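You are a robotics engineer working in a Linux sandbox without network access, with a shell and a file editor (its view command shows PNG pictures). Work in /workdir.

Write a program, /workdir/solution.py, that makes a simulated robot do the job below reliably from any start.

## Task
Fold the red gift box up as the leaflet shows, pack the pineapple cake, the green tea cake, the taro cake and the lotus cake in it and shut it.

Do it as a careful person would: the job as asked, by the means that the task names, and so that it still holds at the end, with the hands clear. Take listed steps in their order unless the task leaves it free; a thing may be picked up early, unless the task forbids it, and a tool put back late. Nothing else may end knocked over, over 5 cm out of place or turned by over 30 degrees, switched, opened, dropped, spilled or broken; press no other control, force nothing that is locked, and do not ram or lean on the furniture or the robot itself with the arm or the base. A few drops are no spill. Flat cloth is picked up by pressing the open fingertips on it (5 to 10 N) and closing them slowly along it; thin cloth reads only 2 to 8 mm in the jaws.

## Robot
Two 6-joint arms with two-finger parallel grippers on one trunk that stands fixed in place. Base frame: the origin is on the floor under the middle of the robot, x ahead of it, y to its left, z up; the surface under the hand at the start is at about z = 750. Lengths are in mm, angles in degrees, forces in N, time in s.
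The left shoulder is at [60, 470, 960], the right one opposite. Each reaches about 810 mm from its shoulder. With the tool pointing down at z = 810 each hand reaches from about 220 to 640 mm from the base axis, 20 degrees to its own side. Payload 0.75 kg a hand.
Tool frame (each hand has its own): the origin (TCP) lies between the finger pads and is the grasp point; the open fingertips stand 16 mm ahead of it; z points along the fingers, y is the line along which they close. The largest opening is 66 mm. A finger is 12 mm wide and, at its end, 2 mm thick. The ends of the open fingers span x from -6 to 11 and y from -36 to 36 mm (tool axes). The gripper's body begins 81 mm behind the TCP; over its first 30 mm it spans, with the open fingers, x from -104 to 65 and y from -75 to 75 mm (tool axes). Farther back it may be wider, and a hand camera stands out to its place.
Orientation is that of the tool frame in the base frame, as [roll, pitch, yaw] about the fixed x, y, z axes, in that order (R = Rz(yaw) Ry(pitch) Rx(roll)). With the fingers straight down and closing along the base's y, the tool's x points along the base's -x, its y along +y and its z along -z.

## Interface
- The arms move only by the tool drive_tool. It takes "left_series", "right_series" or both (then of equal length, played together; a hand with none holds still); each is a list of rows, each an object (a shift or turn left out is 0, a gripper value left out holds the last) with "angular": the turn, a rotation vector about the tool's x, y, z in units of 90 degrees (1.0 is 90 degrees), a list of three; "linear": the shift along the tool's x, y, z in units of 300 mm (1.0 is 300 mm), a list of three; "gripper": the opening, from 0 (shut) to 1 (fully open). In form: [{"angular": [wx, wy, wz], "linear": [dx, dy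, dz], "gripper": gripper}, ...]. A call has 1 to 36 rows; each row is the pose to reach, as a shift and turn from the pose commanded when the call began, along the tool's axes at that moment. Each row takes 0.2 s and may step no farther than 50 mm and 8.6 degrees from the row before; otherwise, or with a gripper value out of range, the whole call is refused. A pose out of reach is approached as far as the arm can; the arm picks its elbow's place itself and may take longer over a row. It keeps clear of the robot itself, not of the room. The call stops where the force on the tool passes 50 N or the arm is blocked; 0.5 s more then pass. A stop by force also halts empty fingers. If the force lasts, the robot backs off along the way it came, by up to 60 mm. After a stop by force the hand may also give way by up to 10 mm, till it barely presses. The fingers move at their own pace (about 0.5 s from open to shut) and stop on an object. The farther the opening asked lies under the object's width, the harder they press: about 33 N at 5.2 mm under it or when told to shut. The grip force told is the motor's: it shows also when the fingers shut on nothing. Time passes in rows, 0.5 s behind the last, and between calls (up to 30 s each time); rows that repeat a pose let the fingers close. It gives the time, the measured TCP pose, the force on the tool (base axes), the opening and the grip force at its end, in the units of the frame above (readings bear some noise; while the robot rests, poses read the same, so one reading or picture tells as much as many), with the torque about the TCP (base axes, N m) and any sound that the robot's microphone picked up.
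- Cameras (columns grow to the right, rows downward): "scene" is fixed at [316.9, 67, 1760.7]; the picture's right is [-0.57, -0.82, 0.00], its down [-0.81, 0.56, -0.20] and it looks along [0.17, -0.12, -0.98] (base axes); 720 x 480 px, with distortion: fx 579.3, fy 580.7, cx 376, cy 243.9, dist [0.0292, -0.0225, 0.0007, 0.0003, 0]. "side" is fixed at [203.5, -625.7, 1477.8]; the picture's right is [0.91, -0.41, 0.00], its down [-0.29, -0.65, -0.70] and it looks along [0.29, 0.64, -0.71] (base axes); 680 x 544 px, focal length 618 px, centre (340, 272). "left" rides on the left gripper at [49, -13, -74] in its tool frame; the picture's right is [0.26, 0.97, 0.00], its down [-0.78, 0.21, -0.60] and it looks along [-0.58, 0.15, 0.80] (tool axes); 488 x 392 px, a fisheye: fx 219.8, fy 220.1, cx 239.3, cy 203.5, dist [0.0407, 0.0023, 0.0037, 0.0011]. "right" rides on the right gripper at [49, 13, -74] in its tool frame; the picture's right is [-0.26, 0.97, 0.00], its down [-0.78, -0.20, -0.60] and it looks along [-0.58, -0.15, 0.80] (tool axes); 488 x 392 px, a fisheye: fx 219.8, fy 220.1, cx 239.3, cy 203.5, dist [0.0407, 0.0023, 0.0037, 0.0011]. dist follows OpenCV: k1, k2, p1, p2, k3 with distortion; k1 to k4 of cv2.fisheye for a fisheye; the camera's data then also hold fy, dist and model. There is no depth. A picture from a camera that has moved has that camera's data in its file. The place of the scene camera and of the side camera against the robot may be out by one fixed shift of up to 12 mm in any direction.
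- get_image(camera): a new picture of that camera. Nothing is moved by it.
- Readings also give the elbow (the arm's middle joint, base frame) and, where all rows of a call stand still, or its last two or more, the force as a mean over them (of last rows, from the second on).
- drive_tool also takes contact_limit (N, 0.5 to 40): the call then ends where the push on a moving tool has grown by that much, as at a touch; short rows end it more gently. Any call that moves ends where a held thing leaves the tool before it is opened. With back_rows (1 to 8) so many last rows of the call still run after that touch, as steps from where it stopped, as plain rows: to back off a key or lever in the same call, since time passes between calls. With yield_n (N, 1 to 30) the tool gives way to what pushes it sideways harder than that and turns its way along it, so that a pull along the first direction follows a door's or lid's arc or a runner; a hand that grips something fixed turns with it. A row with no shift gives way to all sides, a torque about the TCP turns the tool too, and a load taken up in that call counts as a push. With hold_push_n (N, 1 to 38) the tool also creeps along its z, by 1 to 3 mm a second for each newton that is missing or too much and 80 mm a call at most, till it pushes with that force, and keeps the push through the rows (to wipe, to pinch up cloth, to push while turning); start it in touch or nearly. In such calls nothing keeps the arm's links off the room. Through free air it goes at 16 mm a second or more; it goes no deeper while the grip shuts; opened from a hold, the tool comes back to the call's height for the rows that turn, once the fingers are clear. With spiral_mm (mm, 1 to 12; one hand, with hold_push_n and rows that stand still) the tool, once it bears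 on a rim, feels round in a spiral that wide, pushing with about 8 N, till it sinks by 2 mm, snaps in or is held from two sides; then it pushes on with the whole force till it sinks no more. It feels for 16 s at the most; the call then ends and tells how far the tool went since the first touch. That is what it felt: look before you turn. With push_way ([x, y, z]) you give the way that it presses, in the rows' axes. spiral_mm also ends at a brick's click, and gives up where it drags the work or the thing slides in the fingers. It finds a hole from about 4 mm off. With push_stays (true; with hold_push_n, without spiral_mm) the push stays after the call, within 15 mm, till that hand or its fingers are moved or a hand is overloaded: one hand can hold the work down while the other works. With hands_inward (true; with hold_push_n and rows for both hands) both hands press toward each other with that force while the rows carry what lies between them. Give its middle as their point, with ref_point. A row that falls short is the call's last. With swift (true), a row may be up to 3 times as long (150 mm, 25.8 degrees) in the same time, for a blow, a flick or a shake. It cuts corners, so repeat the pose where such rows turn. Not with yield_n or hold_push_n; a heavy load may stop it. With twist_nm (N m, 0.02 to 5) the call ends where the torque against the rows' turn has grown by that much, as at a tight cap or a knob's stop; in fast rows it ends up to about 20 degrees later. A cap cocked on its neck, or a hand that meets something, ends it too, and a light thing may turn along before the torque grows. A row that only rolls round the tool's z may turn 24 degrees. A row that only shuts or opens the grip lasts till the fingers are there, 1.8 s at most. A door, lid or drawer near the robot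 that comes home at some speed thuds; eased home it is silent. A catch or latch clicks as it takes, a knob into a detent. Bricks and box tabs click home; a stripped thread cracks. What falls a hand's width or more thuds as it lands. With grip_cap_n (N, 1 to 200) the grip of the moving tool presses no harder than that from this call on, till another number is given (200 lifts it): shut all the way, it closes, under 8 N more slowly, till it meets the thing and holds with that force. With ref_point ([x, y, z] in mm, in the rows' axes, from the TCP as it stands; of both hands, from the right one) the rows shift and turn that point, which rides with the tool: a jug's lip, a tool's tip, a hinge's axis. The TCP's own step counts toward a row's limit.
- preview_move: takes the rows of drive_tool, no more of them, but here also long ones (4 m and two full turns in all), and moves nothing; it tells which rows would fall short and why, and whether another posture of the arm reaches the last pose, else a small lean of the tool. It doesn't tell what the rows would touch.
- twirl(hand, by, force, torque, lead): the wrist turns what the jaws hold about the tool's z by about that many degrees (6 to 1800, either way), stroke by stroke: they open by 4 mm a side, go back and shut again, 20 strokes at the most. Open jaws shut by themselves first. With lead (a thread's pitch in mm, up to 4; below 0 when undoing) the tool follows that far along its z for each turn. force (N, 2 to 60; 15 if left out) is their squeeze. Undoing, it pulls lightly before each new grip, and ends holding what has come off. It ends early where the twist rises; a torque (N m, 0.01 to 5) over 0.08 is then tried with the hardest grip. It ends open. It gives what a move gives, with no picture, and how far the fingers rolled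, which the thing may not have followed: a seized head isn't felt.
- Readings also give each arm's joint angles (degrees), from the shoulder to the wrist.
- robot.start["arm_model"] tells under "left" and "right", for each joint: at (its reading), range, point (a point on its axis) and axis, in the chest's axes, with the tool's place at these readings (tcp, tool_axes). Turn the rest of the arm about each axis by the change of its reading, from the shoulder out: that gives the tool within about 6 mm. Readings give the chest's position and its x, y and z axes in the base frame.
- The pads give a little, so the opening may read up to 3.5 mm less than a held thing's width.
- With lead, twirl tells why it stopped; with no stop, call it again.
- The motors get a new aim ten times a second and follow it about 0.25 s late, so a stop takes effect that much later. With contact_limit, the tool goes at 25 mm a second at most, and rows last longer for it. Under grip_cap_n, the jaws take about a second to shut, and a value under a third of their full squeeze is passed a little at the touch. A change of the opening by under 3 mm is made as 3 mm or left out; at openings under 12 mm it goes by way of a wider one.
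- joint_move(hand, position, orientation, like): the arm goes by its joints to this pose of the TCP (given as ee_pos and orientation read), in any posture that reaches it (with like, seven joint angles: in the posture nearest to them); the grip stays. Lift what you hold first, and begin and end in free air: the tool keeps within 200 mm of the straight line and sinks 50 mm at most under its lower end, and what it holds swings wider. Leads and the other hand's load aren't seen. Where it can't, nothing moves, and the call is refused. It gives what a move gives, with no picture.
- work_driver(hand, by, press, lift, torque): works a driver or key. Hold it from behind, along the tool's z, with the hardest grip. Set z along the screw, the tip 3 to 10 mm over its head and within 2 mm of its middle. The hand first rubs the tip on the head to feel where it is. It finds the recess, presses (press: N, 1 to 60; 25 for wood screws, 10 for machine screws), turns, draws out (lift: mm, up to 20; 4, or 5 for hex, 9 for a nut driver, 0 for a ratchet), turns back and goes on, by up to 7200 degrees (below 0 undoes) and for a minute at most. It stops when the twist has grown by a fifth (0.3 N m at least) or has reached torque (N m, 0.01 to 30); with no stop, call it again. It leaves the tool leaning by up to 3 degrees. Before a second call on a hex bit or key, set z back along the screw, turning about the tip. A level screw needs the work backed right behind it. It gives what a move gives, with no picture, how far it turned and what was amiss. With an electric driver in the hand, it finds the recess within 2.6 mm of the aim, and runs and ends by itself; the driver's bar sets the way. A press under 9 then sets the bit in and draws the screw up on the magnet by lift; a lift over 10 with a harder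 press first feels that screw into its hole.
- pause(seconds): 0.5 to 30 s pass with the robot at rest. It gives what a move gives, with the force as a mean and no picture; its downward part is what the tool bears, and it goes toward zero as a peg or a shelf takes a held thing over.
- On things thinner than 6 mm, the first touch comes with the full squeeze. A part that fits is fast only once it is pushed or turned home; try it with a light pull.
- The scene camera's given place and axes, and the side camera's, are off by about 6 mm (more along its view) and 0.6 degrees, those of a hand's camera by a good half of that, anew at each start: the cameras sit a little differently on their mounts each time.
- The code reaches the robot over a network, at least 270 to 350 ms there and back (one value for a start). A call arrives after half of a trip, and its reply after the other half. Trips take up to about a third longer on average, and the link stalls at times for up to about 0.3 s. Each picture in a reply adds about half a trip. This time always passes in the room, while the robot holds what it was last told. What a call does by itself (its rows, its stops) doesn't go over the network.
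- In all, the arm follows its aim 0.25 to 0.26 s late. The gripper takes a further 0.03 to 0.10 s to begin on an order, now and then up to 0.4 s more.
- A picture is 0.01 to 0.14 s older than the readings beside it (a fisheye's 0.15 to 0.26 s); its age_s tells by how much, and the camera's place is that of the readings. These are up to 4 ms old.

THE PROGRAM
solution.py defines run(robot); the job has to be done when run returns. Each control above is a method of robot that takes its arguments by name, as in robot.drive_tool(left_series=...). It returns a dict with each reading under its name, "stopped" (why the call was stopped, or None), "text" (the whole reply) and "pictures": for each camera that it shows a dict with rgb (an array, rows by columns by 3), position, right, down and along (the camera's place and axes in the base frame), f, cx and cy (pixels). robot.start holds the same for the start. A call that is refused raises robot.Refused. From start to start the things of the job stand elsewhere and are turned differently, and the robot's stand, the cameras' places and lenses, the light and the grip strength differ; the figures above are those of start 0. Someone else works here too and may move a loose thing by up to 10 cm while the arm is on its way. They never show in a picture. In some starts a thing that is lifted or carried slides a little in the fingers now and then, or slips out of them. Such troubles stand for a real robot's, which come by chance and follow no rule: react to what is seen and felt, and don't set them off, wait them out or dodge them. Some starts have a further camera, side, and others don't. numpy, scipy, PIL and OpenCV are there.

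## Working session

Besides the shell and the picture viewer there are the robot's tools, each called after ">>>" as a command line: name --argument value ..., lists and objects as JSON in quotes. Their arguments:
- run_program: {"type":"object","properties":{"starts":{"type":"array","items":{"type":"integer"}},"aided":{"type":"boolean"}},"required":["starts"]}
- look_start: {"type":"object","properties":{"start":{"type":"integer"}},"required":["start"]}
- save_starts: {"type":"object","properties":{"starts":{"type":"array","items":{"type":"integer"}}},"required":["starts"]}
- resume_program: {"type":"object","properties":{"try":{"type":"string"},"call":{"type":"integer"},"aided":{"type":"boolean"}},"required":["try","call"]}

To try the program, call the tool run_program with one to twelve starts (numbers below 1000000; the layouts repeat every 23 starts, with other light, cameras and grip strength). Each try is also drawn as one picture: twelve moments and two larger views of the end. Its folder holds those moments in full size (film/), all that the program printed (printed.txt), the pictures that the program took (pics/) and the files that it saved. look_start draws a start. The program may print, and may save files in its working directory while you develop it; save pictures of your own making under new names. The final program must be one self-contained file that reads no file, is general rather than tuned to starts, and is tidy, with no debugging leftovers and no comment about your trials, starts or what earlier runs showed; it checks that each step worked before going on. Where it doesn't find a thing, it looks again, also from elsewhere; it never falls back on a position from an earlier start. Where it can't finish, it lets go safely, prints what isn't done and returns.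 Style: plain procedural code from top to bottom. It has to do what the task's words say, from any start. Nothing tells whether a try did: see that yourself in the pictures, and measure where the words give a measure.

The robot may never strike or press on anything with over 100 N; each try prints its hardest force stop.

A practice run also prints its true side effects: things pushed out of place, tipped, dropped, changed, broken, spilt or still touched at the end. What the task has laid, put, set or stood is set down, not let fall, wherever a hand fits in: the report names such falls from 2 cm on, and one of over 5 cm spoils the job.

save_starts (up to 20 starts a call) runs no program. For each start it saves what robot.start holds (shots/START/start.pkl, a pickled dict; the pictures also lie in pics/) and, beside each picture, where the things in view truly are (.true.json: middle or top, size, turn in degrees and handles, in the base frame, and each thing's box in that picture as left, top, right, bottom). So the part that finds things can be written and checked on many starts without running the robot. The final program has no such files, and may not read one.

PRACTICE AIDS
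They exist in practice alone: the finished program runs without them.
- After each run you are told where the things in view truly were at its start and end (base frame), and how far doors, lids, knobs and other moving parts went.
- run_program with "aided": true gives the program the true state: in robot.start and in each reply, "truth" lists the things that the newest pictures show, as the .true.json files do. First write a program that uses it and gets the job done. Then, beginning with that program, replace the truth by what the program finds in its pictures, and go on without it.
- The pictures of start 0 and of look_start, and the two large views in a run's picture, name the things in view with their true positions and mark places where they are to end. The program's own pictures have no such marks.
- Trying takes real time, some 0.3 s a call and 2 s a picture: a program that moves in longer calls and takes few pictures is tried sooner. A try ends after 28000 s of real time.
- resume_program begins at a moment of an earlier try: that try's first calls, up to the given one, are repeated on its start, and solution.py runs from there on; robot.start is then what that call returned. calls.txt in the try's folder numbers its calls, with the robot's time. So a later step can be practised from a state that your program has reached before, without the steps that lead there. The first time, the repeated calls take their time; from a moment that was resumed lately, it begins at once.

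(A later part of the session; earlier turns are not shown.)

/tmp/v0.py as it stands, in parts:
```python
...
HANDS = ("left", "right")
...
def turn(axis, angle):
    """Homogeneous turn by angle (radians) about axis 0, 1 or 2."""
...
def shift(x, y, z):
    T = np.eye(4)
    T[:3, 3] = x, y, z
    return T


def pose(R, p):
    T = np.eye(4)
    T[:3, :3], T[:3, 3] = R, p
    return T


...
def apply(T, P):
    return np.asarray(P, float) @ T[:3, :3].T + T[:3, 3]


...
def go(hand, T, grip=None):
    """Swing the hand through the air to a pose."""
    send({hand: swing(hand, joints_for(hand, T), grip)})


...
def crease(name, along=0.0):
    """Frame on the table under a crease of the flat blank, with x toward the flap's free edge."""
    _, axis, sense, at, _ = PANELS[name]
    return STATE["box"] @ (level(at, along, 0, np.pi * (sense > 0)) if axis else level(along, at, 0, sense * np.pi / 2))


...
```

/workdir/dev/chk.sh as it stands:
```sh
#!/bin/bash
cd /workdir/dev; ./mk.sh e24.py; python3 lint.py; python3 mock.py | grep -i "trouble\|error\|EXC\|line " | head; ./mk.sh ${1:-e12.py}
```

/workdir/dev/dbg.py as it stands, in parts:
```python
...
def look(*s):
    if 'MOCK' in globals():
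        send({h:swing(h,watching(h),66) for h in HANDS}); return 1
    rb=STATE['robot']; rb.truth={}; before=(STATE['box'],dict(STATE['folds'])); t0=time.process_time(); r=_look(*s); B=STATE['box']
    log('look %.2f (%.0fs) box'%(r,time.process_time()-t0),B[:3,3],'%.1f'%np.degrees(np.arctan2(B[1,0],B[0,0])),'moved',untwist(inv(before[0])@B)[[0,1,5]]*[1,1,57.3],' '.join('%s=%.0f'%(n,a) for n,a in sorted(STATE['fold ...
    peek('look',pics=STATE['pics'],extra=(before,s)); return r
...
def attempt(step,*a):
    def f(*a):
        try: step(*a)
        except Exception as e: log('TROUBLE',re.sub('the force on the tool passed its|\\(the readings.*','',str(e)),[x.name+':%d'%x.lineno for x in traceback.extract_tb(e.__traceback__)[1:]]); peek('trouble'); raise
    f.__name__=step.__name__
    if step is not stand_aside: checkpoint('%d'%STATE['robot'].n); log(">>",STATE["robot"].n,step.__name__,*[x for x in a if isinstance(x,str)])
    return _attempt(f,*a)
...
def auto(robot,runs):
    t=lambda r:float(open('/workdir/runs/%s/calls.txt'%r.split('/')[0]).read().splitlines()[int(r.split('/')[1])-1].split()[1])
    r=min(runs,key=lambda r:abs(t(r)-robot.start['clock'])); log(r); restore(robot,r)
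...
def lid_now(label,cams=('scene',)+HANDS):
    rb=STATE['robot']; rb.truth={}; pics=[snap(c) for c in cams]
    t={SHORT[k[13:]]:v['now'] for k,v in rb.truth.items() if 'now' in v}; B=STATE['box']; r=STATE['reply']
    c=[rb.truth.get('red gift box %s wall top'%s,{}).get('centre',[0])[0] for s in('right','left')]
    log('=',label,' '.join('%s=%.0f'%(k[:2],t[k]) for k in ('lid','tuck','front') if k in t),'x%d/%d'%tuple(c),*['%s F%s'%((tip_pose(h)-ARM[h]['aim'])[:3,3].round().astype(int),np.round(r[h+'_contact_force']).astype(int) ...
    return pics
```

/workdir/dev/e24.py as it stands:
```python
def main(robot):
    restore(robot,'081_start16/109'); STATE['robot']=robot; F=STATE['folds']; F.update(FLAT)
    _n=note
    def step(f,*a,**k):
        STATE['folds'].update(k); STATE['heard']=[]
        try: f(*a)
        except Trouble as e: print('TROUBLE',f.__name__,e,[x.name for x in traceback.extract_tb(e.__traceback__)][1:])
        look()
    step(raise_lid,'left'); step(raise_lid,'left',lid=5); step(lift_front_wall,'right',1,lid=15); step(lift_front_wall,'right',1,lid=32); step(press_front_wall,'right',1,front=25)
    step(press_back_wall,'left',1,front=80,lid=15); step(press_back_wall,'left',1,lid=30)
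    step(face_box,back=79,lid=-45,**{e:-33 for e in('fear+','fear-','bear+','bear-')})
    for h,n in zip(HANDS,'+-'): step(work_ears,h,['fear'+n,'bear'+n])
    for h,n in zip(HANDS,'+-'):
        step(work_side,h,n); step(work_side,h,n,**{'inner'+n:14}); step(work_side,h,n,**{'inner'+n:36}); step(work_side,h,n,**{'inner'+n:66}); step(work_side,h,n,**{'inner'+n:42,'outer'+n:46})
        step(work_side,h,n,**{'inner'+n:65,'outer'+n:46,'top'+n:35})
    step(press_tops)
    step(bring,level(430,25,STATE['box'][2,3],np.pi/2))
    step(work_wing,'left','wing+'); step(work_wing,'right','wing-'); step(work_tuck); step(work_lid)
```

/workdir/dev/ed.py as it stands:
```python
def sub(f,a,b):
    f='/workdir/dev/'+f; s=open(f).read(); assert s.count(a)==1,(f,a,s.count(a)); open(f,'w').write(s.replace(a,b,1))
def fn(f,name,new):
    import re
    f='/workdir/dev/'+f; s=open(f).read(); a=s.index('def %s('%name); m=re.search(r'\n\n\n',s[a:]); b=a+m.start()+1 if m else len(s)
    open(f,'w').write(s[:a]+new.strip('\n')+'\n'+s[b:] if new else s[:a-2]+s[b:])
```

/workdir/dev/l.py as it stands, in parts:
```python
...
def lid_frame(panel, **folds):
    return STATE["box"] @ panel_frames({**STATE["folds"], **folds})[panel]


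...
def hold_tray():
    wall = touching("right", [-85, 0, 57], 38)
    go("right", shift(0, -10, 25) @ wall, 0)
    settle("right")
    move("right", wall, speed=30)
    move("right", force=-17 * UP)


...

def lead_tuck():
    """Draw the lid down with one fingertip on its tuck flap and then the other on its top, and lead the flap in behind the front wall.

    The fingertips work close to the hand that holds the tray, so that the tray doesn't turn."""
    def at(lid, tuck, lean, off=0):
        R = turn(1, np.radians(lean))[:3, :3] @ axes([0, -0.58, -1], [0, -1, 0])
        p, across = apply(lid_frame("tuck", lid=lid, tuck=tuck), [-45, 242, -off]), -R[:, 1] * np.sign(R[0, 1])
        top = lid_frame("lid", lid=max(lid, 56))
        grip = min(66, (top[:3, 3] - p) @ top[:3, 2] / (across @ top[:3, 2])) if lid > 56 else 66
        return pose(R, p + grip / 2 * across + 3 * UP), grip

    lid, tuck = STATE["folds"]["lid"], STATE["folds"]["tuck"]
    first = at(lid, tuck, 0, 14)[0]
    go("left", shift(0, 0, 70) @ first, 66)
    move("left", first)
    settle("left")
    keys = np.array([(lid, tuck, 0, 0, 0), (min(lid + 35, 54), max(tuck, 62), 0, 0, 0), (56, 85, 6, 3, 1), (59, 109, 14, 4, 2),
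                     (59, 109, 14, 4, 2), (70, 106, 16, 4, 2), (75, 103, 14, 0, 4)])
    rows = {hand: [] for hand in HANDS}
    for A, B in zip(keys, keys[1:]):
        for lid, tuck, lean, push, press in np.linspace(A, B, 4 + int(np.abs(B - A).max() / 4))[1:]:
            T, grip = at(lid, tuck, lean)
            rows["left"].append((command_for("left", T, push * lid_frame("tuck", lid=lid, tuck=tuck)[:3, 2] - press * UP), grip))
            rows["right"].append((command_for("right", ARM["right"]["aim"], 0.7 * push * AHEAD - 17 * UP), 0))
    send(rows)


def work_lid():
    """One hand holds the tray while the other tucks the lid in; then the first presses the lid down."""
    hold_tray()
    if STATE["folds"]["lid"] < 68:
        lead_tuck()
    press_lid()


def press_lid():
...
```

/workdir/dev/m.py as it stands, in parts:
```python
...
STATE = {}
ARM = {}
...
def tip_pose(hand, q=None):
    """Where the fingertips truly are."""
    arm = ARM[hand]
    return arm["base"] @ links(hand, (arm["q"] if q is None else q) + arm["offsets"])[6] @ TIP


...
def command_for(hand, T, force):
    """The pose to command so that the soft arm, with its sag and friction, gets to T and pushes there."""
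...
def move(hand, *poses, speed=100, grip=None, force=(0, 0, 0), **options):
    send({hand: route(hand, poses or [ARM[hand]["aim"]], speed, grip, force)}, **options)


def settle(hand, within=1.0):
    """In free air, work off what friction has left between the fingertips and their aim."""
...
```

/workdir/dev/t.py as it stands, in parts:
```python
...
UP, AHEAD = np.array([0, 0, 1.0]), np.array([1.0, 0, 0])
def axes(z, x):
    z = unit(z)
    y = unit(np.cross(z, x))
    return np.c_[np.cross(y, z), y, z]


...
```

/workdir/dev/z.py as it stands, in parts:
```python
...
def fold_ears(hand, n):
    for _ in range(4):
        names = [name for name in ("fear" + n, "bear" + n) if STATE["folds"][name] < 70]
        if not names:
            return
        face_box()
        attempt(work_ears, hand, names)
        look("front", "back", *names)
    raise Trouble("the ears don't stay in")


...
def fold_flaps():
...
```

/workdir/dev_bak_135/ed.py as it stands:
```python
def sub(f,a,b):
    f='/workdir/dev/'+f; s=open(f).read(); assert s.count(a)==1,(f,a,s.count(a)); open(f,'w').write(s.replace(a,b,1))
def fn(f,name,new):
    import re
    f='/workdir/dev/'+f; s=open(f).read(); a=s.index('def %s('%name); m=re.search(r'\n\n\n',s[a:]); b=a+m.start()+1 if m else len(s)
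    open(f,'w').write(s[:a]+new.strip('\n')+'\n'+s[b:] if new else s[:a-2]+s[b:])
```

View /workdir/v/m.png

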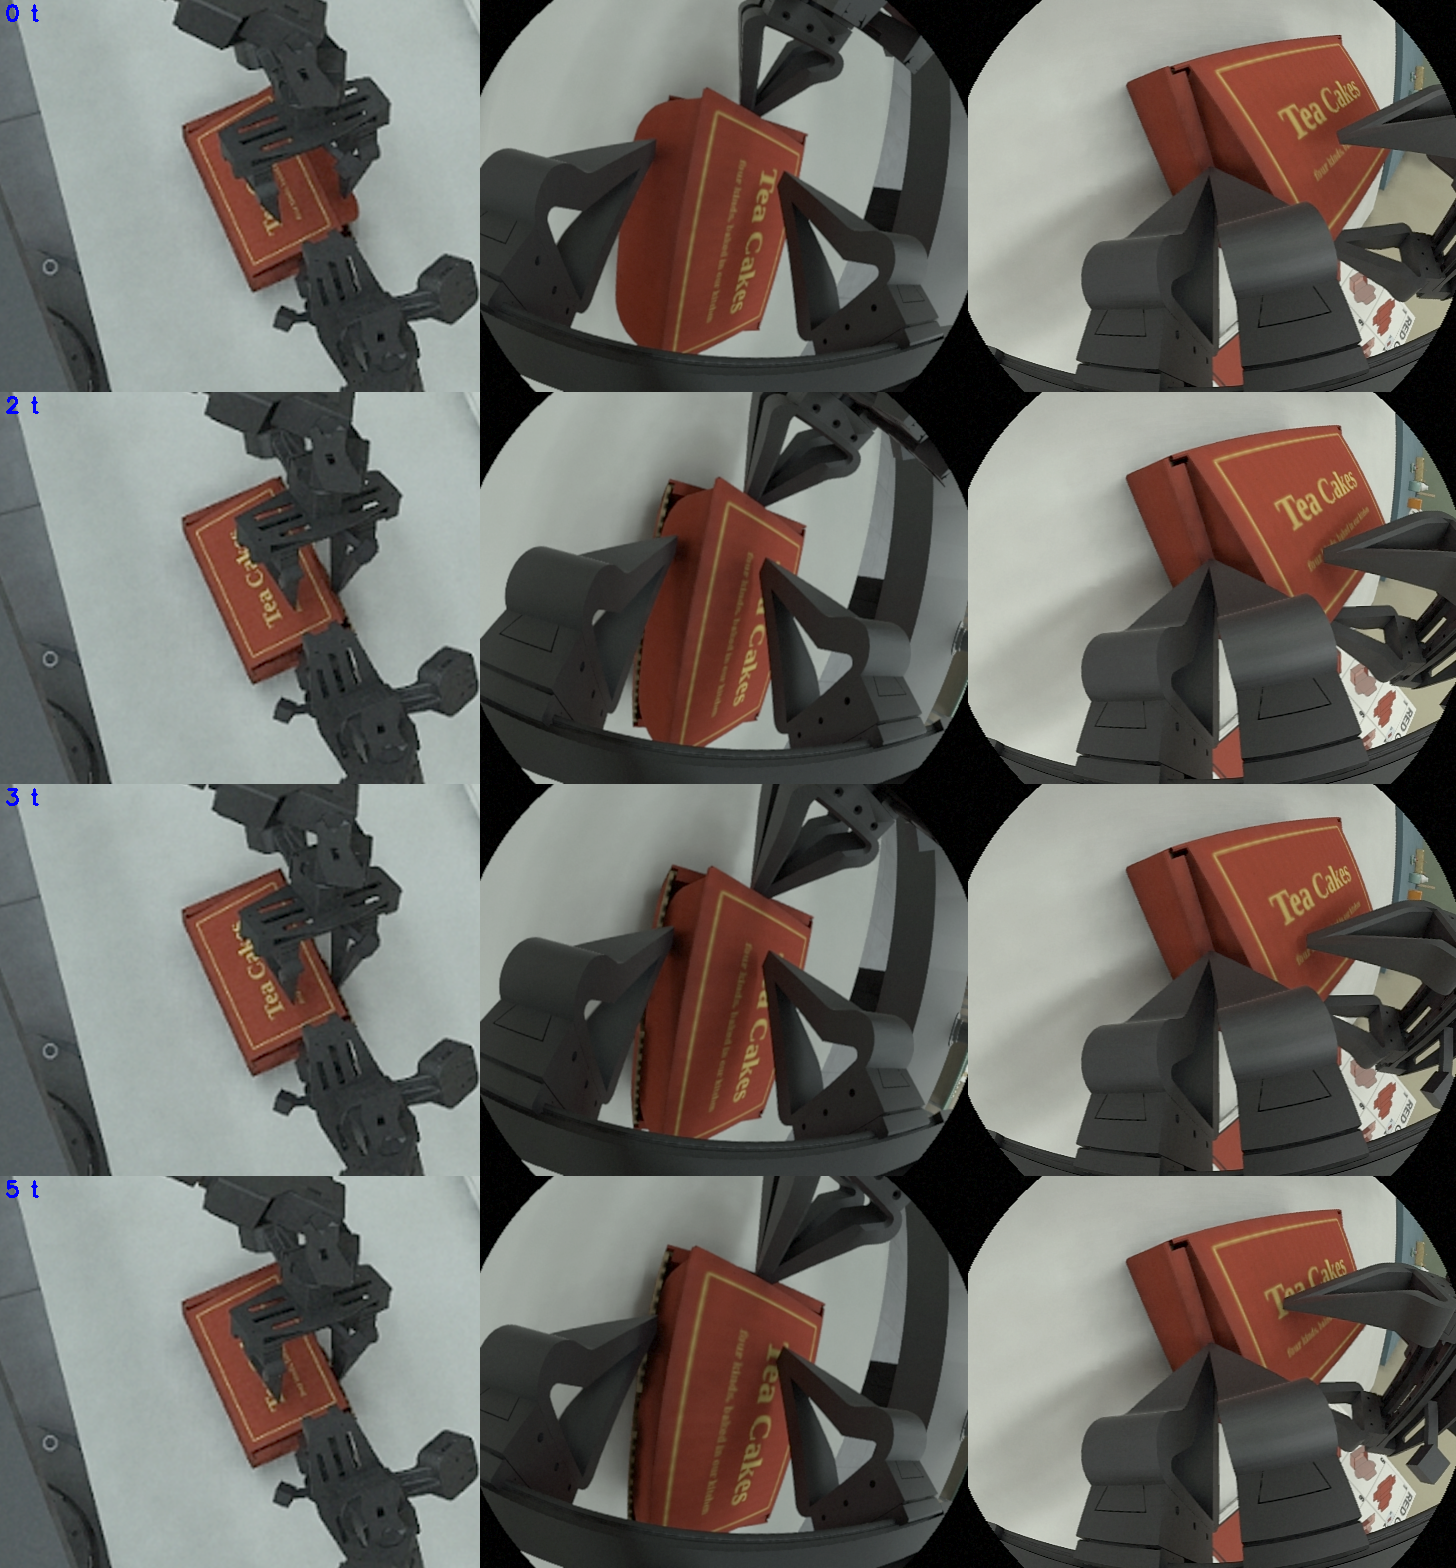

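```bash
cd /workdir/dev; cp l.py l_v3.py; cat > /tmp/ed1.py <<'E'
from ed import *
fn('l.py','lead_tuck','''def lead_tuck(fold):
    """Draw the lid down with one fingertip on its tuck flap and then the other on its top, and lead the flap in behind the front wall.

    The fingertips work close to the hand that holds the tray, so that the tray doesn't turn. The push is matched to the crease."""
    def at(lid, tuck, lean, off=0):
        R = turn(1, np.radians(lean))[:3, :3] @ axes([0, -0.58, -1], [0, -1, 0])
        p, across = apply(lid_frame("tuck", lid=lid, tuck=tuck), [-45, 242, -off]), -R[:, 1] * np.sign(R[0, 1])
        top = lid_frame("lid", lid=lid)
        grip = min(66, (top[:3, 3] - p) @ top[:3, 2] / (across @ top[:3, 2])) if lid > 53 else 66
        return pose(R, p + grip / 2 * across + 3 * UP), grip

    def play(*keys):
        rows = {hand: [] for hand in HANDS}
        for A, B in zip(keys, keys[1:]):
            for lid, tuck, lean, push, press in np.linspace(A, B, 4 + int(np.abs(np.subtract(B, A)).max() / 4))[1:]:
                T, grip = at(lid, tuck, lean)
                rows["left"].append((command_for("left", T, push * lid_frame("tuck", lid=lid, tuck=tuck)[:3, 2] - press * UP), grip))
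                rows["right"].append((command_for("right", ARM["right"]["aim"], 0.7 * push * AHEAD - 17 * UP), 0))
        send(rows)

    start, push = (STATE["folds"]["lid"], STATE["folds"]["tuck"]), 4
    first = at(*start, 0, 14)[0]
    go("left", shift(0, 0, 70) @ first, 66)
    move("left", first)
    settle("left")
    play((*start, 0, 0, 0), (min(start[0] + 35, 51), max(start[1], 62), 0, 0, 0), (53, 85, 6, 3, 1), (56, fold, 14, push, 2))
    for _ in range(4):
        lag = (tip_pose("left") - ARM["left"]["aim"])[0, 3]
        if lag > 1:
            push = min(9, push + 0.35 * lag)
            play(*2 * [(56, fold, 14, push, 2)])
    play((56, fold, 14, push, 2), (63, fold - 1, 15, push, 2), (70, 106, 16, push, 2), (75, 103, 14, 0, 4))
''')
sub('l.py','def work_lid():','def work_lid(fold):')
sub('l.py','        lead_tuck()','        lead_tuck(fold)')
sub('z.py','''    for _ in range(4):
        fold_flaps()
        pressed = attempt(work_lid)''','''    for fold in (110, 114, 118, 122):
        fold_flaps()
        pressed = attempt(work_lid, fold)''')
sub('e24.py','step(work_lid)','step(work_lid,110)')
E
PYTHONPATH=. python3 /tmp/ed1.py
cat > e60.py <<'E'
_s3=send
def send(c,**o):
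    _s3(c,**o)
    if traceback.extract_stack()[-2].name=='play': lid_now('%.1f'%-ARM['left']['force'][0])
def main(robot):
    auto(robot,['168_start1047/615','168_start1043/589','168_start1049/561'])
    hold_tray(); lead_tuck(110); press_lid(); look('lid tuck')
E
./chk.sh e60.py && echo built
```

```text
undefined set() unused set()
built
```

>>> resume_program --try "168_start1047" --call 615 --aided true

```text
start 1047: the program ran to its end; ended at 1319 s after 44 calls; force stops 0; side effects: none; picture: runs/172_start1047/film.png
truly, at the start (base frame, mm): red gift box middle [402.0, 71.0, 747.0], turned -165.0 degrees; pineapple cake middle [416.0, 259.0, 757.0], turned -19.0 degrees; red gift box inside top [403.0, 67.0, 749.0], turned -165.0 degrees; green tea cake middle [322.0, 255.0, 757.0], turned -136.0 degrees; taro cake middle [494.0, -397.0, 757.0], turned 37.0 degrees; lotus cake middle [283.0, -105.0, 757.0], turned 113.0 degrees; red gift box right lid wing middle [351.0, -109.0, 747.0], turned to 0.0 degrees (shut 90.0, open 0.0); red gift box front wall middle [381.0, 149.0, 747.0], turned to 0.0 degrees (shut 90.0, open 0.0); red gift box right back ear middle [318.0, -34.0, 747.0], turned to 0.0 degrees (shut 90.0, open 0.0); red gift box lid middle [444.0, -83.0, 747.0], turned to -0.0 degrees (shut 90.0, open 0.0); red gift box right front ear middle [276.0, 119.0, 747.0], turned to -0.0 degrees (shut 90.0, open 0.0); red gift box tuck flap middle [464.0, -155.0, 747.0], turned to -0.0 degrees (shut 90.0, open 0.0); red gift box left front ear middle [485.0, 176.0, 747.0], turned to -0.0 degrees (shut 90.0, open 0.0); red gift box back wall middle [423.0, -7.0, 747.0], turned to -0.0 degrees (shut 90.0, open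 0.0); red gift box right outer wall middle [291.0, 41.0, 747.0], turned to -0.0 degrees (shut 90.0, open 0.0); red gift box right wall top middle [262.0, 33.0, 747.0], turned to 0.0 degrees (shut 90.0, open 0.0)
truly, at the end (base frame, mm): red gift box right wall top middle [424.0, 116.0, 800.0], turned to 92.9 degrees (shut 90.0, open 0.0); red gift box left wall top middle [429.0, -55.0, 800.0], turned to 92.7 degrees (shut 90.0, open 0.0); red gift box right outer wall middle [423.0, 119.0, 774.0], turned to 89.5 degrees (shut 90.0, open 0.0); red gift box right lid wing middle [423.0, 108.0, 779.0], turned to 88.8 degrees (shut 90.0, open 0.0); red gift box right inner wall middle [424.0, 112.0, 774.0], turned to 86.3 degrees (shut 90.0, open 0.0); red gift box left outer wall middle [429.0, -58.0, 774.0], turned to 89.5 degrees (shut 90.0, open 0.0); red gift box left lid wing middle [428.0, -47.0, 779.0], turned to 88.8 degrees (shut 90.0, open 0.0); red gift box left inner wall middle [429.0, -51.0, 774.0], turned to 86.5 degrees (shut 90.0, open 0.0); red gift box lid middle [426.0, 30.0, 798.0], turned to 91.4 degrees (shut 90.0, open 0.0); red gift box back wall middle [373.0, 29.0, 774.0], turned to 91.2 degrees (shut 90.0, open 0.0); red gift box front wall middle [481.0, 32.0, 773.0], turned to 89.3 degrees (shut 90.0, open 0.0); leaflet middle [807.0, 16.0, 878.0], turned -91.0 degrees
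truly, parts that move: red gift box right lid wing turns from 90 (shut) to 0 (open) degrees: 0 at the start, 0 to 88.8 on the way, 88.8 at the end; red gift box front wall turns from 90 (shut) to 0 (open) degrees: 0 at the start, 0 to 89.5 on the way, 89.3 at the end; red gift box right back ear turns from 90 (shut) to 0 (open) degrees: 0 at the start, 0 to 0 on the way, 0 at the end; red gift box lid turns from 90 (shut) to 0 (open) degrees: -0 at the start, -27.7 to 91.4 on the way, 91.4 at the end; red gift box right front ear turns from 90 (shut) to 0 (open) degrees: -0 at the start, -0 to 89.5 on the way, 89.5 at the end; red gift box tuck flap turns from 90 (shut) to 0 (open) degrees: -0 at the start, -0 to 119.5 on the way, 88.1 at the end; red gift box left front ear turns from 90 (shut) to 0 (open) degrees: -0 at the start, -0 to 90.1 on the way, 89.5 at the end; red gift box back wall turns from 90 (shut) to 0 (open) degrees: -0 at the start, -0 to 91.4 on the way, 91.2 at the end
```

>>> resume_program --try "168_start1049" --call 561 --aided true

```text
start 1049: the program ran to its end; ended at 1259 s after 32 calls; force stops 0; side effects: none; picture: runs/173_start1049/film.png
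truly, at the start (base frame, mm): red gift box middle [379.0, -52.0, 752.0], turned -49.0 degrees; pineapple cake middle [355.0, 192.0, 761.0], turned 87.0 degrees; red gift box inside top [382.0, -49.0, 753.0], turned -49.0 degrees; green tea cake middle [555.0, 318.0, 761.0], turned -67.0 degrees; taro cake middle [440.0, -352.0, 761.0], turned -4.0 degrees; lotus cake middle [358.0, -408.0, 761.0], turned 105.0 degrees; red gift box left back ear middle [369.0, 82.0, 752.0], turned to 0.0 degrees (shut 90.0, open 0.0); red gift box left outer wall middle [305.0, 36.0, 752.0], turned to -0.0 degrees (shut 90.0, open 0.0); red gift box left wall top middle [285.0, 59.0, 752.0], turned to 0.0 degrees (shut 90.0, open 0.0); red gift box left inner wall middle [266.0, 81.0, 752.0], turned to 0.0 degrees (shut 90.0, open 0.0); red gift box left lid wing middle [439.0, 126.0, 752.0], turned to 0.0 degrees (shut 90.0, open 0.0); red gift box back wall middle [441.0, 1.0, 752.0], turned to -0.0 degrees (shut 90.0, open 0.0); red gift box left front ear middle [249.0, -21.0, 752.0], turned to -0.0 degrees (shut 90.0, open 0.0); red gift box lid middle [501.0, 52.0, 752.0], turned to -0.0 degrees (shut 90.0, open 0.0); red gift box front wall middle [318.0, -104.0, 752.0], turned to 0.0 degrees (shut 90.0, open 0.0); red gift box right front ear middle [390.0, -185.0, 752.0], turned to -0.0 degrees (shut 90.0, open 0.0)
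truly, at the end (base frame, mm): red gift box right wall top middle [418.0, 111.0, 805.0], turned to 93.4 degrees (shut 90.0, open 0.0); red gift box left wall top middle [416.0, -60.0, 805.0], turned to 93.5 degrees (shut 90.0, open 0.0); red gift box right outer wall middle [418.0, 114.0, 779.0], turned to 89.5 degrees (shut 90.0, open 0.0); red gift box right lid wing middle [418.0, 103.0, 783.0], turned to 88.8 degrees (shut 90.0, open 0.0); red gift box left outer wall middle [416.0, -63.0, 779.0], turned to 89.5 degrees (shut 90.0, open 0.0); red gift box right inner wall middle [418.0, 107.0, 779.0], turned to 85.9 degrees (shut 90.0, open 0.0); red gift box left lid wing middle [416.0, -52.0, 783.0], turned to 88.8 degrees (shut 90.0, open 0.0); red gift box left inner wall middle [416.0, -56.0, 778.0], turned to 85.7 degrees (shut 90.0, open 0.0); red gift box lid middle [417.0, 26.0, 803.0], turned to 91.5 degrees (shut 90.0, open 0.0); red gift box back wall middle [364.0, 26.0, 779.0], turned to 91.0 degrees (shut 90.0, open 0.0); red gift box front wall middle [472.0, 25.0, 778.0], turned to 89.4 degrees (shut 90.0, open 0.0); leaflet middle [777.0, 75.0, 883.0], turned -83.0 degrees
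truly, parts that move: red gift box left back ear turns from 90 (shut) to 0 (open) degrees: 0 at the start, -34.7 to 160.6 on the way, 90 at the end; red gift box left outer wall turns from 90 (shut) to 0 (open) degrees: -0 at the start, -0 to 90.5 on the way, 89.5 at the end; red gift box left wall top turns from 90 (shut) to 0 (open) degrees: 0 at the start, -0.1 to 95.1 on the way, 93.5 at the end; red gift box left inner wall turns from 90 (shut) to 0 (open) degrees: 0 at the start, -0.2 to 108.8 on the way, 85.7 at the end; red gift box left lid wing turns from 90 (shut) to 0 (open) degrees: 0 at the start, 0 to 91.4 on the way, 88.8 at the end; red gift box back wall turns from 90 (shut) to 0 (open) degrees: -0 at the start, -0 to 160.1 on the way, 91 at the end; red gift box left front ear turns from 90 (shut) to 0 (open) degrees: -0 at the start, -53.1 to 155.1 on the way, 89.5 at the end; red gift box lid turns from 90 (shut) to 0 (open) degrees: -0 at the start, -99.3 to 91.5 on the way, 91.5 at the end
```

```bash
cd /workdir/dev; cat ../runs/17[23]*/log.txt | cut -c1-150
```

```text
168_start1047/615
= 3.9 li=62 tu=100 fr=90 x426/430 [4 2 2] F[-2  5  3] [0 1 0] F[-5 -1 17] w 41.8
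= 5.1 li=62 tu=104 fr=90 x426/430 [3 2 1] F[-1  5  2] [0 1 0] F[-6 -3 18] w 41.8
= 6.0 li=63 tu=106 fr=90 x426/430 [2 2 0] F[ 7 -2  4] [0 1 0] F[-5 -2 18] w 41.8
= 6.7 li=63 tu=107 fr=90 x426/430 [2 2 0] F[ 8 -1  4] [0 1 0] F[-6 -1 17] w 41.8
= 7.2 li=64 tu=113 fr=90 x426/430 [ 0  2 -2] F[0 6 3] [0 1 0] F[-6 -2 18] w 41.8
= 0.0 li=63 tu=119 fr=90 x426/430 [-7 -7  5] F[  8 -10   2] [0 1 0] F[-2 -1 17] w 62.2
   lid r at [-64.7  -6.9  54.5] aim [-64. -10.  56.] F [-4.3  2.5 17.2] w 0.0
look 0.56 (3s) box [427.4  31.2 745.7] 91.8 moved [3.9 1.6 0.8] back=91 bear+=90 bear-=90 fear+=90 fear-=90 front=91 inner+=90 inner-=90 lid=85 outer+
#0 look: back=91 front=89 inner+=86 inner-=86 lid=91 outer+=90 outer-=90 top+=93 top-=93 tuck=88 wing+=89 wing-=89 | box 426 30 747 92 t0
CHECKPOINT end call 659
168_start1049/561
= 3.9 li=59 tu=107 fr=90 x421/422 [1 1 1] F[-4  6  3] [1 1 0] F[-2  0 17] w 41.5
= 4.3 li=59 tu=108 fr=90 x421/422 [1 1 0] F[-1  5  4] [1 2 0] F[-6 -2 17] w 41.5
= 0.0 li=69 tu=101 fr=90 x421/422 [2 1 5] F[ 9 -7  2] [1 2 0] F[ 3  2 16] w 65.0
   lid r at [-65.1  -7.2  53.9] aim [-64. -10.  56.] F [-0.7  0.6 14. ] w 0.0
look 0.58 (3s) box [422.   23.4 749.7] 89.4 moved [-0.2  5.4 -0.1] back=91 bear+=90 bear-=90 fear+=90 fear-=90 front=91 inner+=90 inner-=90 lid=86 out
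#0 look: back=91 front=89 inner+=86 inner-=86 lid=92 outer+=90 outer-=90 top+=93 top-=94 tuck=88 wing+=89 wing-=89 | box 417 26 752 89 t0
CHECKPOINT end call 593
```

```bash
cd /workdir/dev && ls && wc -l k.py b.py m.py c.py v.py t.py s.py p.py l.py z.py && cat p.py
```

```text
an1.py
an10.py
an11.py
an12.py
an13.py
an14.py
an15.py
an16.py
an17.py
an18.py
an19.py
an2.py
an3.py
an4.py
an40.py
an41.py
an42.py
an43.py
an44.py
an45.py
an46.py
an47.py
an48.py
an49.py
an5.py
an50.py
an51.py
an52.py
an6.py
an7.py
an8.py
an9.py
b.py
c.py
chk.sh
common.py
dbg.py
e1.py
e10.py
e11.py
e11_side_ok.py
e12.py
e13.py
e14.py
e15.py
e16.py
e17.py
e18.py
e19.py
e2.py
e20.py
e21.py
e22.py
e23.py
e24.py
e25.py
e26.py
e27.py
e28.py
e29.py
e3.py
e30.py
e31.py
e32.py
e33.py
e34.py
e35.py
e36.py
e37.py
e38.py
e39.py
e4.py
e40.py
e41.py
e42.py
e43.py
e44.py
e45.py
e46.py
e47.py
e48.py
e49.py
e5.py
e50.py
e51.py
e52.py
e53.py
e54.py
e55.py
e56.py
e57.py
e58.py
e59.py
e6.py
e60.py
e7.py
e8.py
e9.py
ed.py
geo.py
k.py
l.py
l.sh
l_v1.py
l_v2.py
l_v3.py
lint.py
ll.sh
m.py
mk.sh
mock.py
mont.py
p.py
p_v1.py
pk.sh
psim.py
pushdata.pkl
r.sh
ref.npy
s.py
s.sh
s_v1.py
s_v2.py
s_v3.py
s_y3.py
sd.py
t.py
t.sh
t_v1.py
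t_v3.py
v.py
x1.py
z.py
  119 k.py
  123 b.py
  213 m.py
  136 c.py
  110 v.py
  182 t.py
  421 s.py
  230 p.py
  126 l.py
  202 z.py
 1862 total


# ---------------------------------------------------------------- the cakes

FACES = [(54.0, 33.0, 22.0), (54.0, 22.0, 33.0), (33.0, 22.0, 54.0)]


def patch(pic, frame, half):
    """Logarithm of the picture on a frame's xy plane, one cell a millimetre."""
    X, Y = np.mgrid[-half:half + 1, -half:half + 1]
    at = project(pic, apply(inv(pic["pose"]) @ frame, np.stack([X, Y, 0 * X], -1))).astype(np.float32)
    return np.log(cv2.remap(redness(pic)[1], at[..., 0], at[..., 1], cv2.INTER_LINEAR, borderMode=cv2.BORDER_REPLICATE) + 0.1)


def fit_face(pic, xy, size, reach=22):
    """The best match of a carton's top face near a place: how sharply the colour changes all round it, and its pose."""
    a, b, half = int(size[0]), int(size[1]), reach + 32
    long, short = (a - 4) // 2 | 1, (b - 4) // 2 | 1

    def match(yaw):
        frame = level(*xy, STATE["box"][2, 3] + size[2], np.radians(yaw))
        image = cv2.GaussianBlur(patch(pic, frame, half), (0, 0), 0.8)
        image -= 0.8 * image.mean(2, keepdims=True)
        ends = np.linalg.norm(cv2.blur(np.gradient(image, axis=0), (short, 1)), axis=2)
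        sides = np.linalg.norm(cv2.blur(np.gradient(image, axis=1), (1, long)), axis=2)
        edges = [np.roll(ends, (k, s * (short // 2)), (0, 1)) for k in (a // 2, a // 2 - a) for s in (1, -1)]
        edges += [np.roll(sides, (s * (long // 2), k), (0, 1)) for k in (b // 2, b // 2 - b) for s in (1, -1)]
        score = (8 / np.sum(1 / (np.array(edges) + 1e-6), 0))[32:-32, 32:-32]
        i, j = np.unravel_index(np.argmax(score), score.shape)
        return score[i, j], yaw, frame @ shift(i - reach + a % 2 / 2, j - reach + b % 2 / 2, 0)

    yaw = max(map(match, range(0, 180, 5)), key=FIRST)[1]
    return max(map(match, range(yaw - 3, yaw + 4)), key=FIRST)[::2]


def tint(pic, top, size):
    """Colour of a top face against the table round it: red and blue over green, and brightness."""
    image = patch(pic, top, 55)
    a, b = int(size[0] / 2) - 3, int(size[1] / 2) - 3
    ring = np.vstack([image[0], image[-1], image[:, 0], image[:, -1]])
    table = np.median(ring[ring.min(1) >= np.median(ring.min(1))], 0)
    r, g, b = np.mean(image[55 - a:56 + a, 55 - b:56 + b], (0, 1)) - table
    return np.array([r - g, b - g, g])


TINTS = {"pineapple": (0.16, -0.92), "green tea": (-0.29, -0.38), "taro": (0.16, 0.33), "lotus": (0.06, -0.025)}


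def check_cake(pic, name, xy, reach=22):
    """The named cake near a place in a picture: the sharpness of its edges, its top face and its size; None if it isn't there."""
    found = []
    for size in FACES:
        sharpness, top = fit_face(pic, xy, size, reach)
        colour = tint(pic, top, size)
        odd = np.log(complex(*colour[:2]) / complex(*TINTS[name]) + 1e-9)
        if sharpness > 0.006 and abs(odd.real) < 1.1 and abs(odd.imag) < 0.5 + 0.04 / np.hypot(*TINTS[name]) and colour[2] > -1.1:
            found.append((sharpness * (1 if size == FACES[0] else 0.6), top, size))
    return max(found, key=FIRST, default=None)


def confirm_cake(pics, name, xy):
    """Like check_cake, for the fit that the other pictures bear out best, and with the sum of their sharpness."""
    fits = sorted(filter(None, (check_cake(pic, name, xy, 14) for pic in pics)), key=FIRST)
    backed = [(sum(sharpness for sharpness, T, faces in fits[:i] if faces == size and alike(T, top, 9)), top, size)
              for i, (_, top, size) in enumerate(fits)]
    return max(backed, key=FIRST, default=(0, None, None))


def alike(A, B, within):
    """Whether two poses of a cake's top face are nearly the same."""
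    return np.linalg.norm((A - B)[:2, 3]) < within and abs(A[:2, 0] @ B[:2, 0]) > 0.975


def spot_cakes(pics):
    """For each cake, the places where the pictures agree on a blot of its tint, the likeliest first."""
    sums, count = dict.fromkeys(TINTS, 0), 0.3
    for pic in pics:
        red, even = (from_above(pic, image, STATE["box"][2, 3] + 18, 3.0) for image in redness(pic))
        seen = even.max(2) > 0.35
        card = cv2.dilate(cv2.erode(np.uint8(red > 0.2), np.ones((4, 4))), np.ones((11, 11))) > 0
        chroma = np.log((even[..., ::2] + 0.1) / (even[..., 1:2] + 0.1)) * (seen & ~card)[..., None]
        table = [cv2.medianBlur(np.uint8(np.clip(128 + 400 * chroma[..., k], 0, 255)), 35) / 400 - 0.32 for k in (0, 1)]
        for name, colour in TINTS.items():
            share = (chroma[..., 0] - table[0] + 1j * (chroma[..., 1] - table[1])) / complex(*colour)
            blot = np.clip(share.real - min(0.7, 4 * np.hypot(*colour)) * np.abs(share.imag), -1, 1) * (seen & ~card) * np.where(np.abs(share) < 6, 1, -1)
            sums[name] += seen * (cv2.blur(blot, (11, 11)) - 2 * np.abs(cv2.blur(blot, (35, 35))))
        count += seen
    places = {}
    for name in TINTS:
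        score = cv2.GaussianBlur(sums[name] / count, (0, 0), 1.5)
        peaks = np.argwhere((score == cv2.dilate(score, np.ones((21, 21)))) & (score > 0.1))
        spots = [3.0 * at - [0, 750] for at in sorted(peaks, key=lambda at: -score[tuple(at)])]
        places[name] = [xy for xy in spots if 200 < xy[0] < 760 and abs(xy[1]) < 650][:6]
    return places


def find_cakes(names):
    """Look the table over, from other places if need be, till the named cakes are found."""
    pics, missing = [], list(names)
    for waists, enough in (((35, 0), 0.025), ((-20, 55), 0.02), ((15, 70), 0.01)):
        for waist in waists:
            for hands in ([HANDS] if waist < 40 else [HANDS[:1], HANDS[1:]]):
                rows = {hand: swing(hand, np.r_[np.radians(waist) * (hand in hands), HOME[1:]], 66) for hand in HANDS}
                send({hand: rows[hand] + rows[hand][-1:] for hand in HANDS})
                pics += [snap(name) for name in hands + tuple(STATE["fixed"])]
        places = spot_cakes(pics)
        for name in list(missing):
            support, *fit = max((confirm_cake(pics, name, xy) for xy in places[name]), key=FIRST, default=[0])
            if support > enough:
                STATE["cakes"][name] = fit
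                missing.remove(name)
        if not missing:
            return pics
    raise Trouble("not found: " + ", ".join(missing))


def choose_grasp(top, packing):
    """The hand and the fingertips' pose on a cake, best on its ends; for packing upright and on its ends."""
    choices = []
    for hand in HANDS:
        for quarter in (1, 3) if packing else range(4):
            for tilt in (0,) if packing else (0, 15, -15, 30, -30, 40, -40):
                grasp = shift(0, 0, -5) @ turn(2, quarter * np.pi / 2) @ turn(1, np.radians(180 + tilt)) @ shift(0, 0, 5 if packing else 9)
                T = top @ grasp
                way = [T, T @ shift(0, 0, -80)] + [shift(6, -6 * SIDE[hand], z) @ T for z in (0, 45)]
                if all(reachable(hand, P) for P in way) and apply(T, HAND_CORNERS[HAND_CORNERS[:, 2] < 0])[:, 2].min() > STATE["box"][2, 3] + 32:
                    q = joints_for(hand, T)
                    choices.append((abs(tilt) / 15 - 3 * (quarter % 2) + abs(q[5]) / 2 - SIDE[hand] * top[1, 3] / 100, hand, grasp))
    return min(choices, key=FIRST)[1:] if choices else None


def pick(name, packing):
    """Go over a cake, look at it from there, and take it gently; gives the hand and its grasp."""
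    for _ in range(5):
        top, size = STATE["cakes"][name]
        choice = choose_grasp(top, packing)
        if choice is None:
            raise Trouble("the %s cake is out of reach" % name)
        hand, grasp = choice
        above = top @ grasp @ shift(0, 0, -80)
        send({hand: swing(hand, joints_for(hand, above), 66), other(hand): swing(other(hand), HOME)})
        settle(hand, 2)
        fit = check_cake(snap(hand), name, top[:2, 3])
        if fit is None:
            find_cakes([name])
            continue
        STATE["cakes"][name] = fit[1:]
        seen = fit[1] @ turn(2, np.pi * (fit[1][:2, 0] @ top[:2, 0] < 0))
        if fit[2] == size and alike(seen, top, 12):
            break
    else:
        raise Trouble("the %s cake doesn't stay in its place" % name)
    move(hand, seen @ grasp @ shift(0, 0, -28))
    settle(hand)
    move(hand, seen @ grasp, speed=40)
    settle(hand)
    move(hand, grip=0, grip_cap_n=1.5)
    STATE["carrying"] = hand, shift(0, 0, 4) @ seen @ grasp
    move(hand, shift(0, 0, 34) @ seen @ grasp, speed=60)
    if abs(STATE["reply"][hand + "_grip_width"] - np.abs(grasp[:2, 1]) @ size[:2]) > 8:
        raise Trouble("the %s cake isn't in the fingers" % name)
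    return hand, grasp


def set_down(hand, T, grip):
    """Lower a cake to a pose and open as it arrives, so that the fingers never bear down on it."""
    move(hand, shift(0, 0, 26) @ T, speed=60)
    settle(hand)
    STATE["carrying"], low = None, shift(0, 0, 2.5) @ T
    send({hand: route(hand, [low], 24) + route(hand, [low], grip=grip)})


def in_the_way(xy, margin=0):
    """Whether a cake there would be met by the blank on its way, or by the hands at work."""
    start, goal = ((T @ MIDDLE)[:2, 3] for T in (STATE["box"], STATE["bench"]))
    return min(np.linalg.norm(np.linspace(start, goal, 12) - xy, axis=1) - np.linspace(265, 290, 12)) < margin


def park(name):
    """Set a cake down on a free place beside the work, within easy reach."""
    hand, grasp = pick(name, False)
    start, size = ARM[hand]["aim"] @ inv(grasp), STATE["cakes"][name][1]
    others = [top[:2, 3] for key, (top, _) in STATE["cakes"].items() if key != name]
    spots = [np.array([x, SIDE[hand] * y]) for x in range(340, 521, 30) for y in range(300, 581, 35)]
    spots = [xy for xy in spots if not in_the_way(xy, 30) and on_table(xy, 60) and all(np.linalg.norm(xy - p) > 105 for p in others)]
    for xy in sorted(spots, key=lambda xy: xy[0] + abs(xy[1])):
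        for spin in np.radians([0, 30, -30, 60, -60, 90, -90, 120, -120]):
            path = [shift(*(t * (xy - start[:2, 3])), 0) @ start @ turn(2, t * spin) for t in np.linspace(0, 1, 9)]
            goal = shift(0, 0, -34) @ path[-1]
            if all(reachable(hand, T @ grasp) for T in path + [goal]) and reachable(hand, goal @ grasp @ shift(0, 0, -65)):
                move(hand, *[T @ grasp for T in path], speed=140)
                set_down(hand, goal @ grasp, 66)
                STATE["cakes"][name] = goal, size
                return release(hand, 66)
    raise Trouble("there is no free place for the %s cake" % name)


def pack(name, u, v):
    """Set a cake down on the floor of the box."""
    if choose_grasp(STATE["cakes"][name][0], True) is None:
        park(name)
    hand = choose_grasp(STATE["cakes"][name][0], True)[0]
    goal = level(STATE["bench"][0, 3] + 10, 45 * SIDE[hand], STATE["box"][2, 3], np.pi / 2)
    if not reachable(hand, tool([u - 12 * SIDE[hand], v, 90], -UP, [0, 1, 0])):
        bring(goal)
        look()
    hand, grasp = pick(name, True)
    size = STATE["cakes"][name][1]
    goals = [STATE["box"] @ level(u, v, CARD + size[2], yaw) @ grasp for yaw in (0, np.pi)]
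    goal = min(goals, key=lambda T: T[0, 0])
    over = shift(0, 0, 70) @ goal
    near = shift(0, SIDE[hand] * 190 - (goal - STATE["box"])[1, 3], 0)
    move(hand, *straight(hand, near @ shift(0, 0, 32) @ goal), near @ over, over, speed=140)
    settle(hand)
    set_down(hand, goal, size[0] + 7)
    STATE["cakes"][name] = goal @ inv(grasp), size
    move(hand, shift(0, 0, 20) @ goal, speed=40)
    move(hand, over, near @ over, grip_cap_n=200)


def packed(u, v):
    """Whether both hands' cameras show a cake at that place in the box."""
    look()
    X, Y = np.mgrid[-20:21:4, -10:11:4]
    points = apply(STATE["box"], np.stack([X + u, Y + v, 0 * X + 23], -1))
    for pic in STATE["pics"][:2]:
        at = project(pic, apply(inv(pic["pose"]), points)).astype(np.float32)
        if np.mean(cv2.remap(redness(pic)[0], at[..., 0], at[..., 1], cv2.INTER_LINEAR) < 0.22) < 0.4:
            return False
    return True
```

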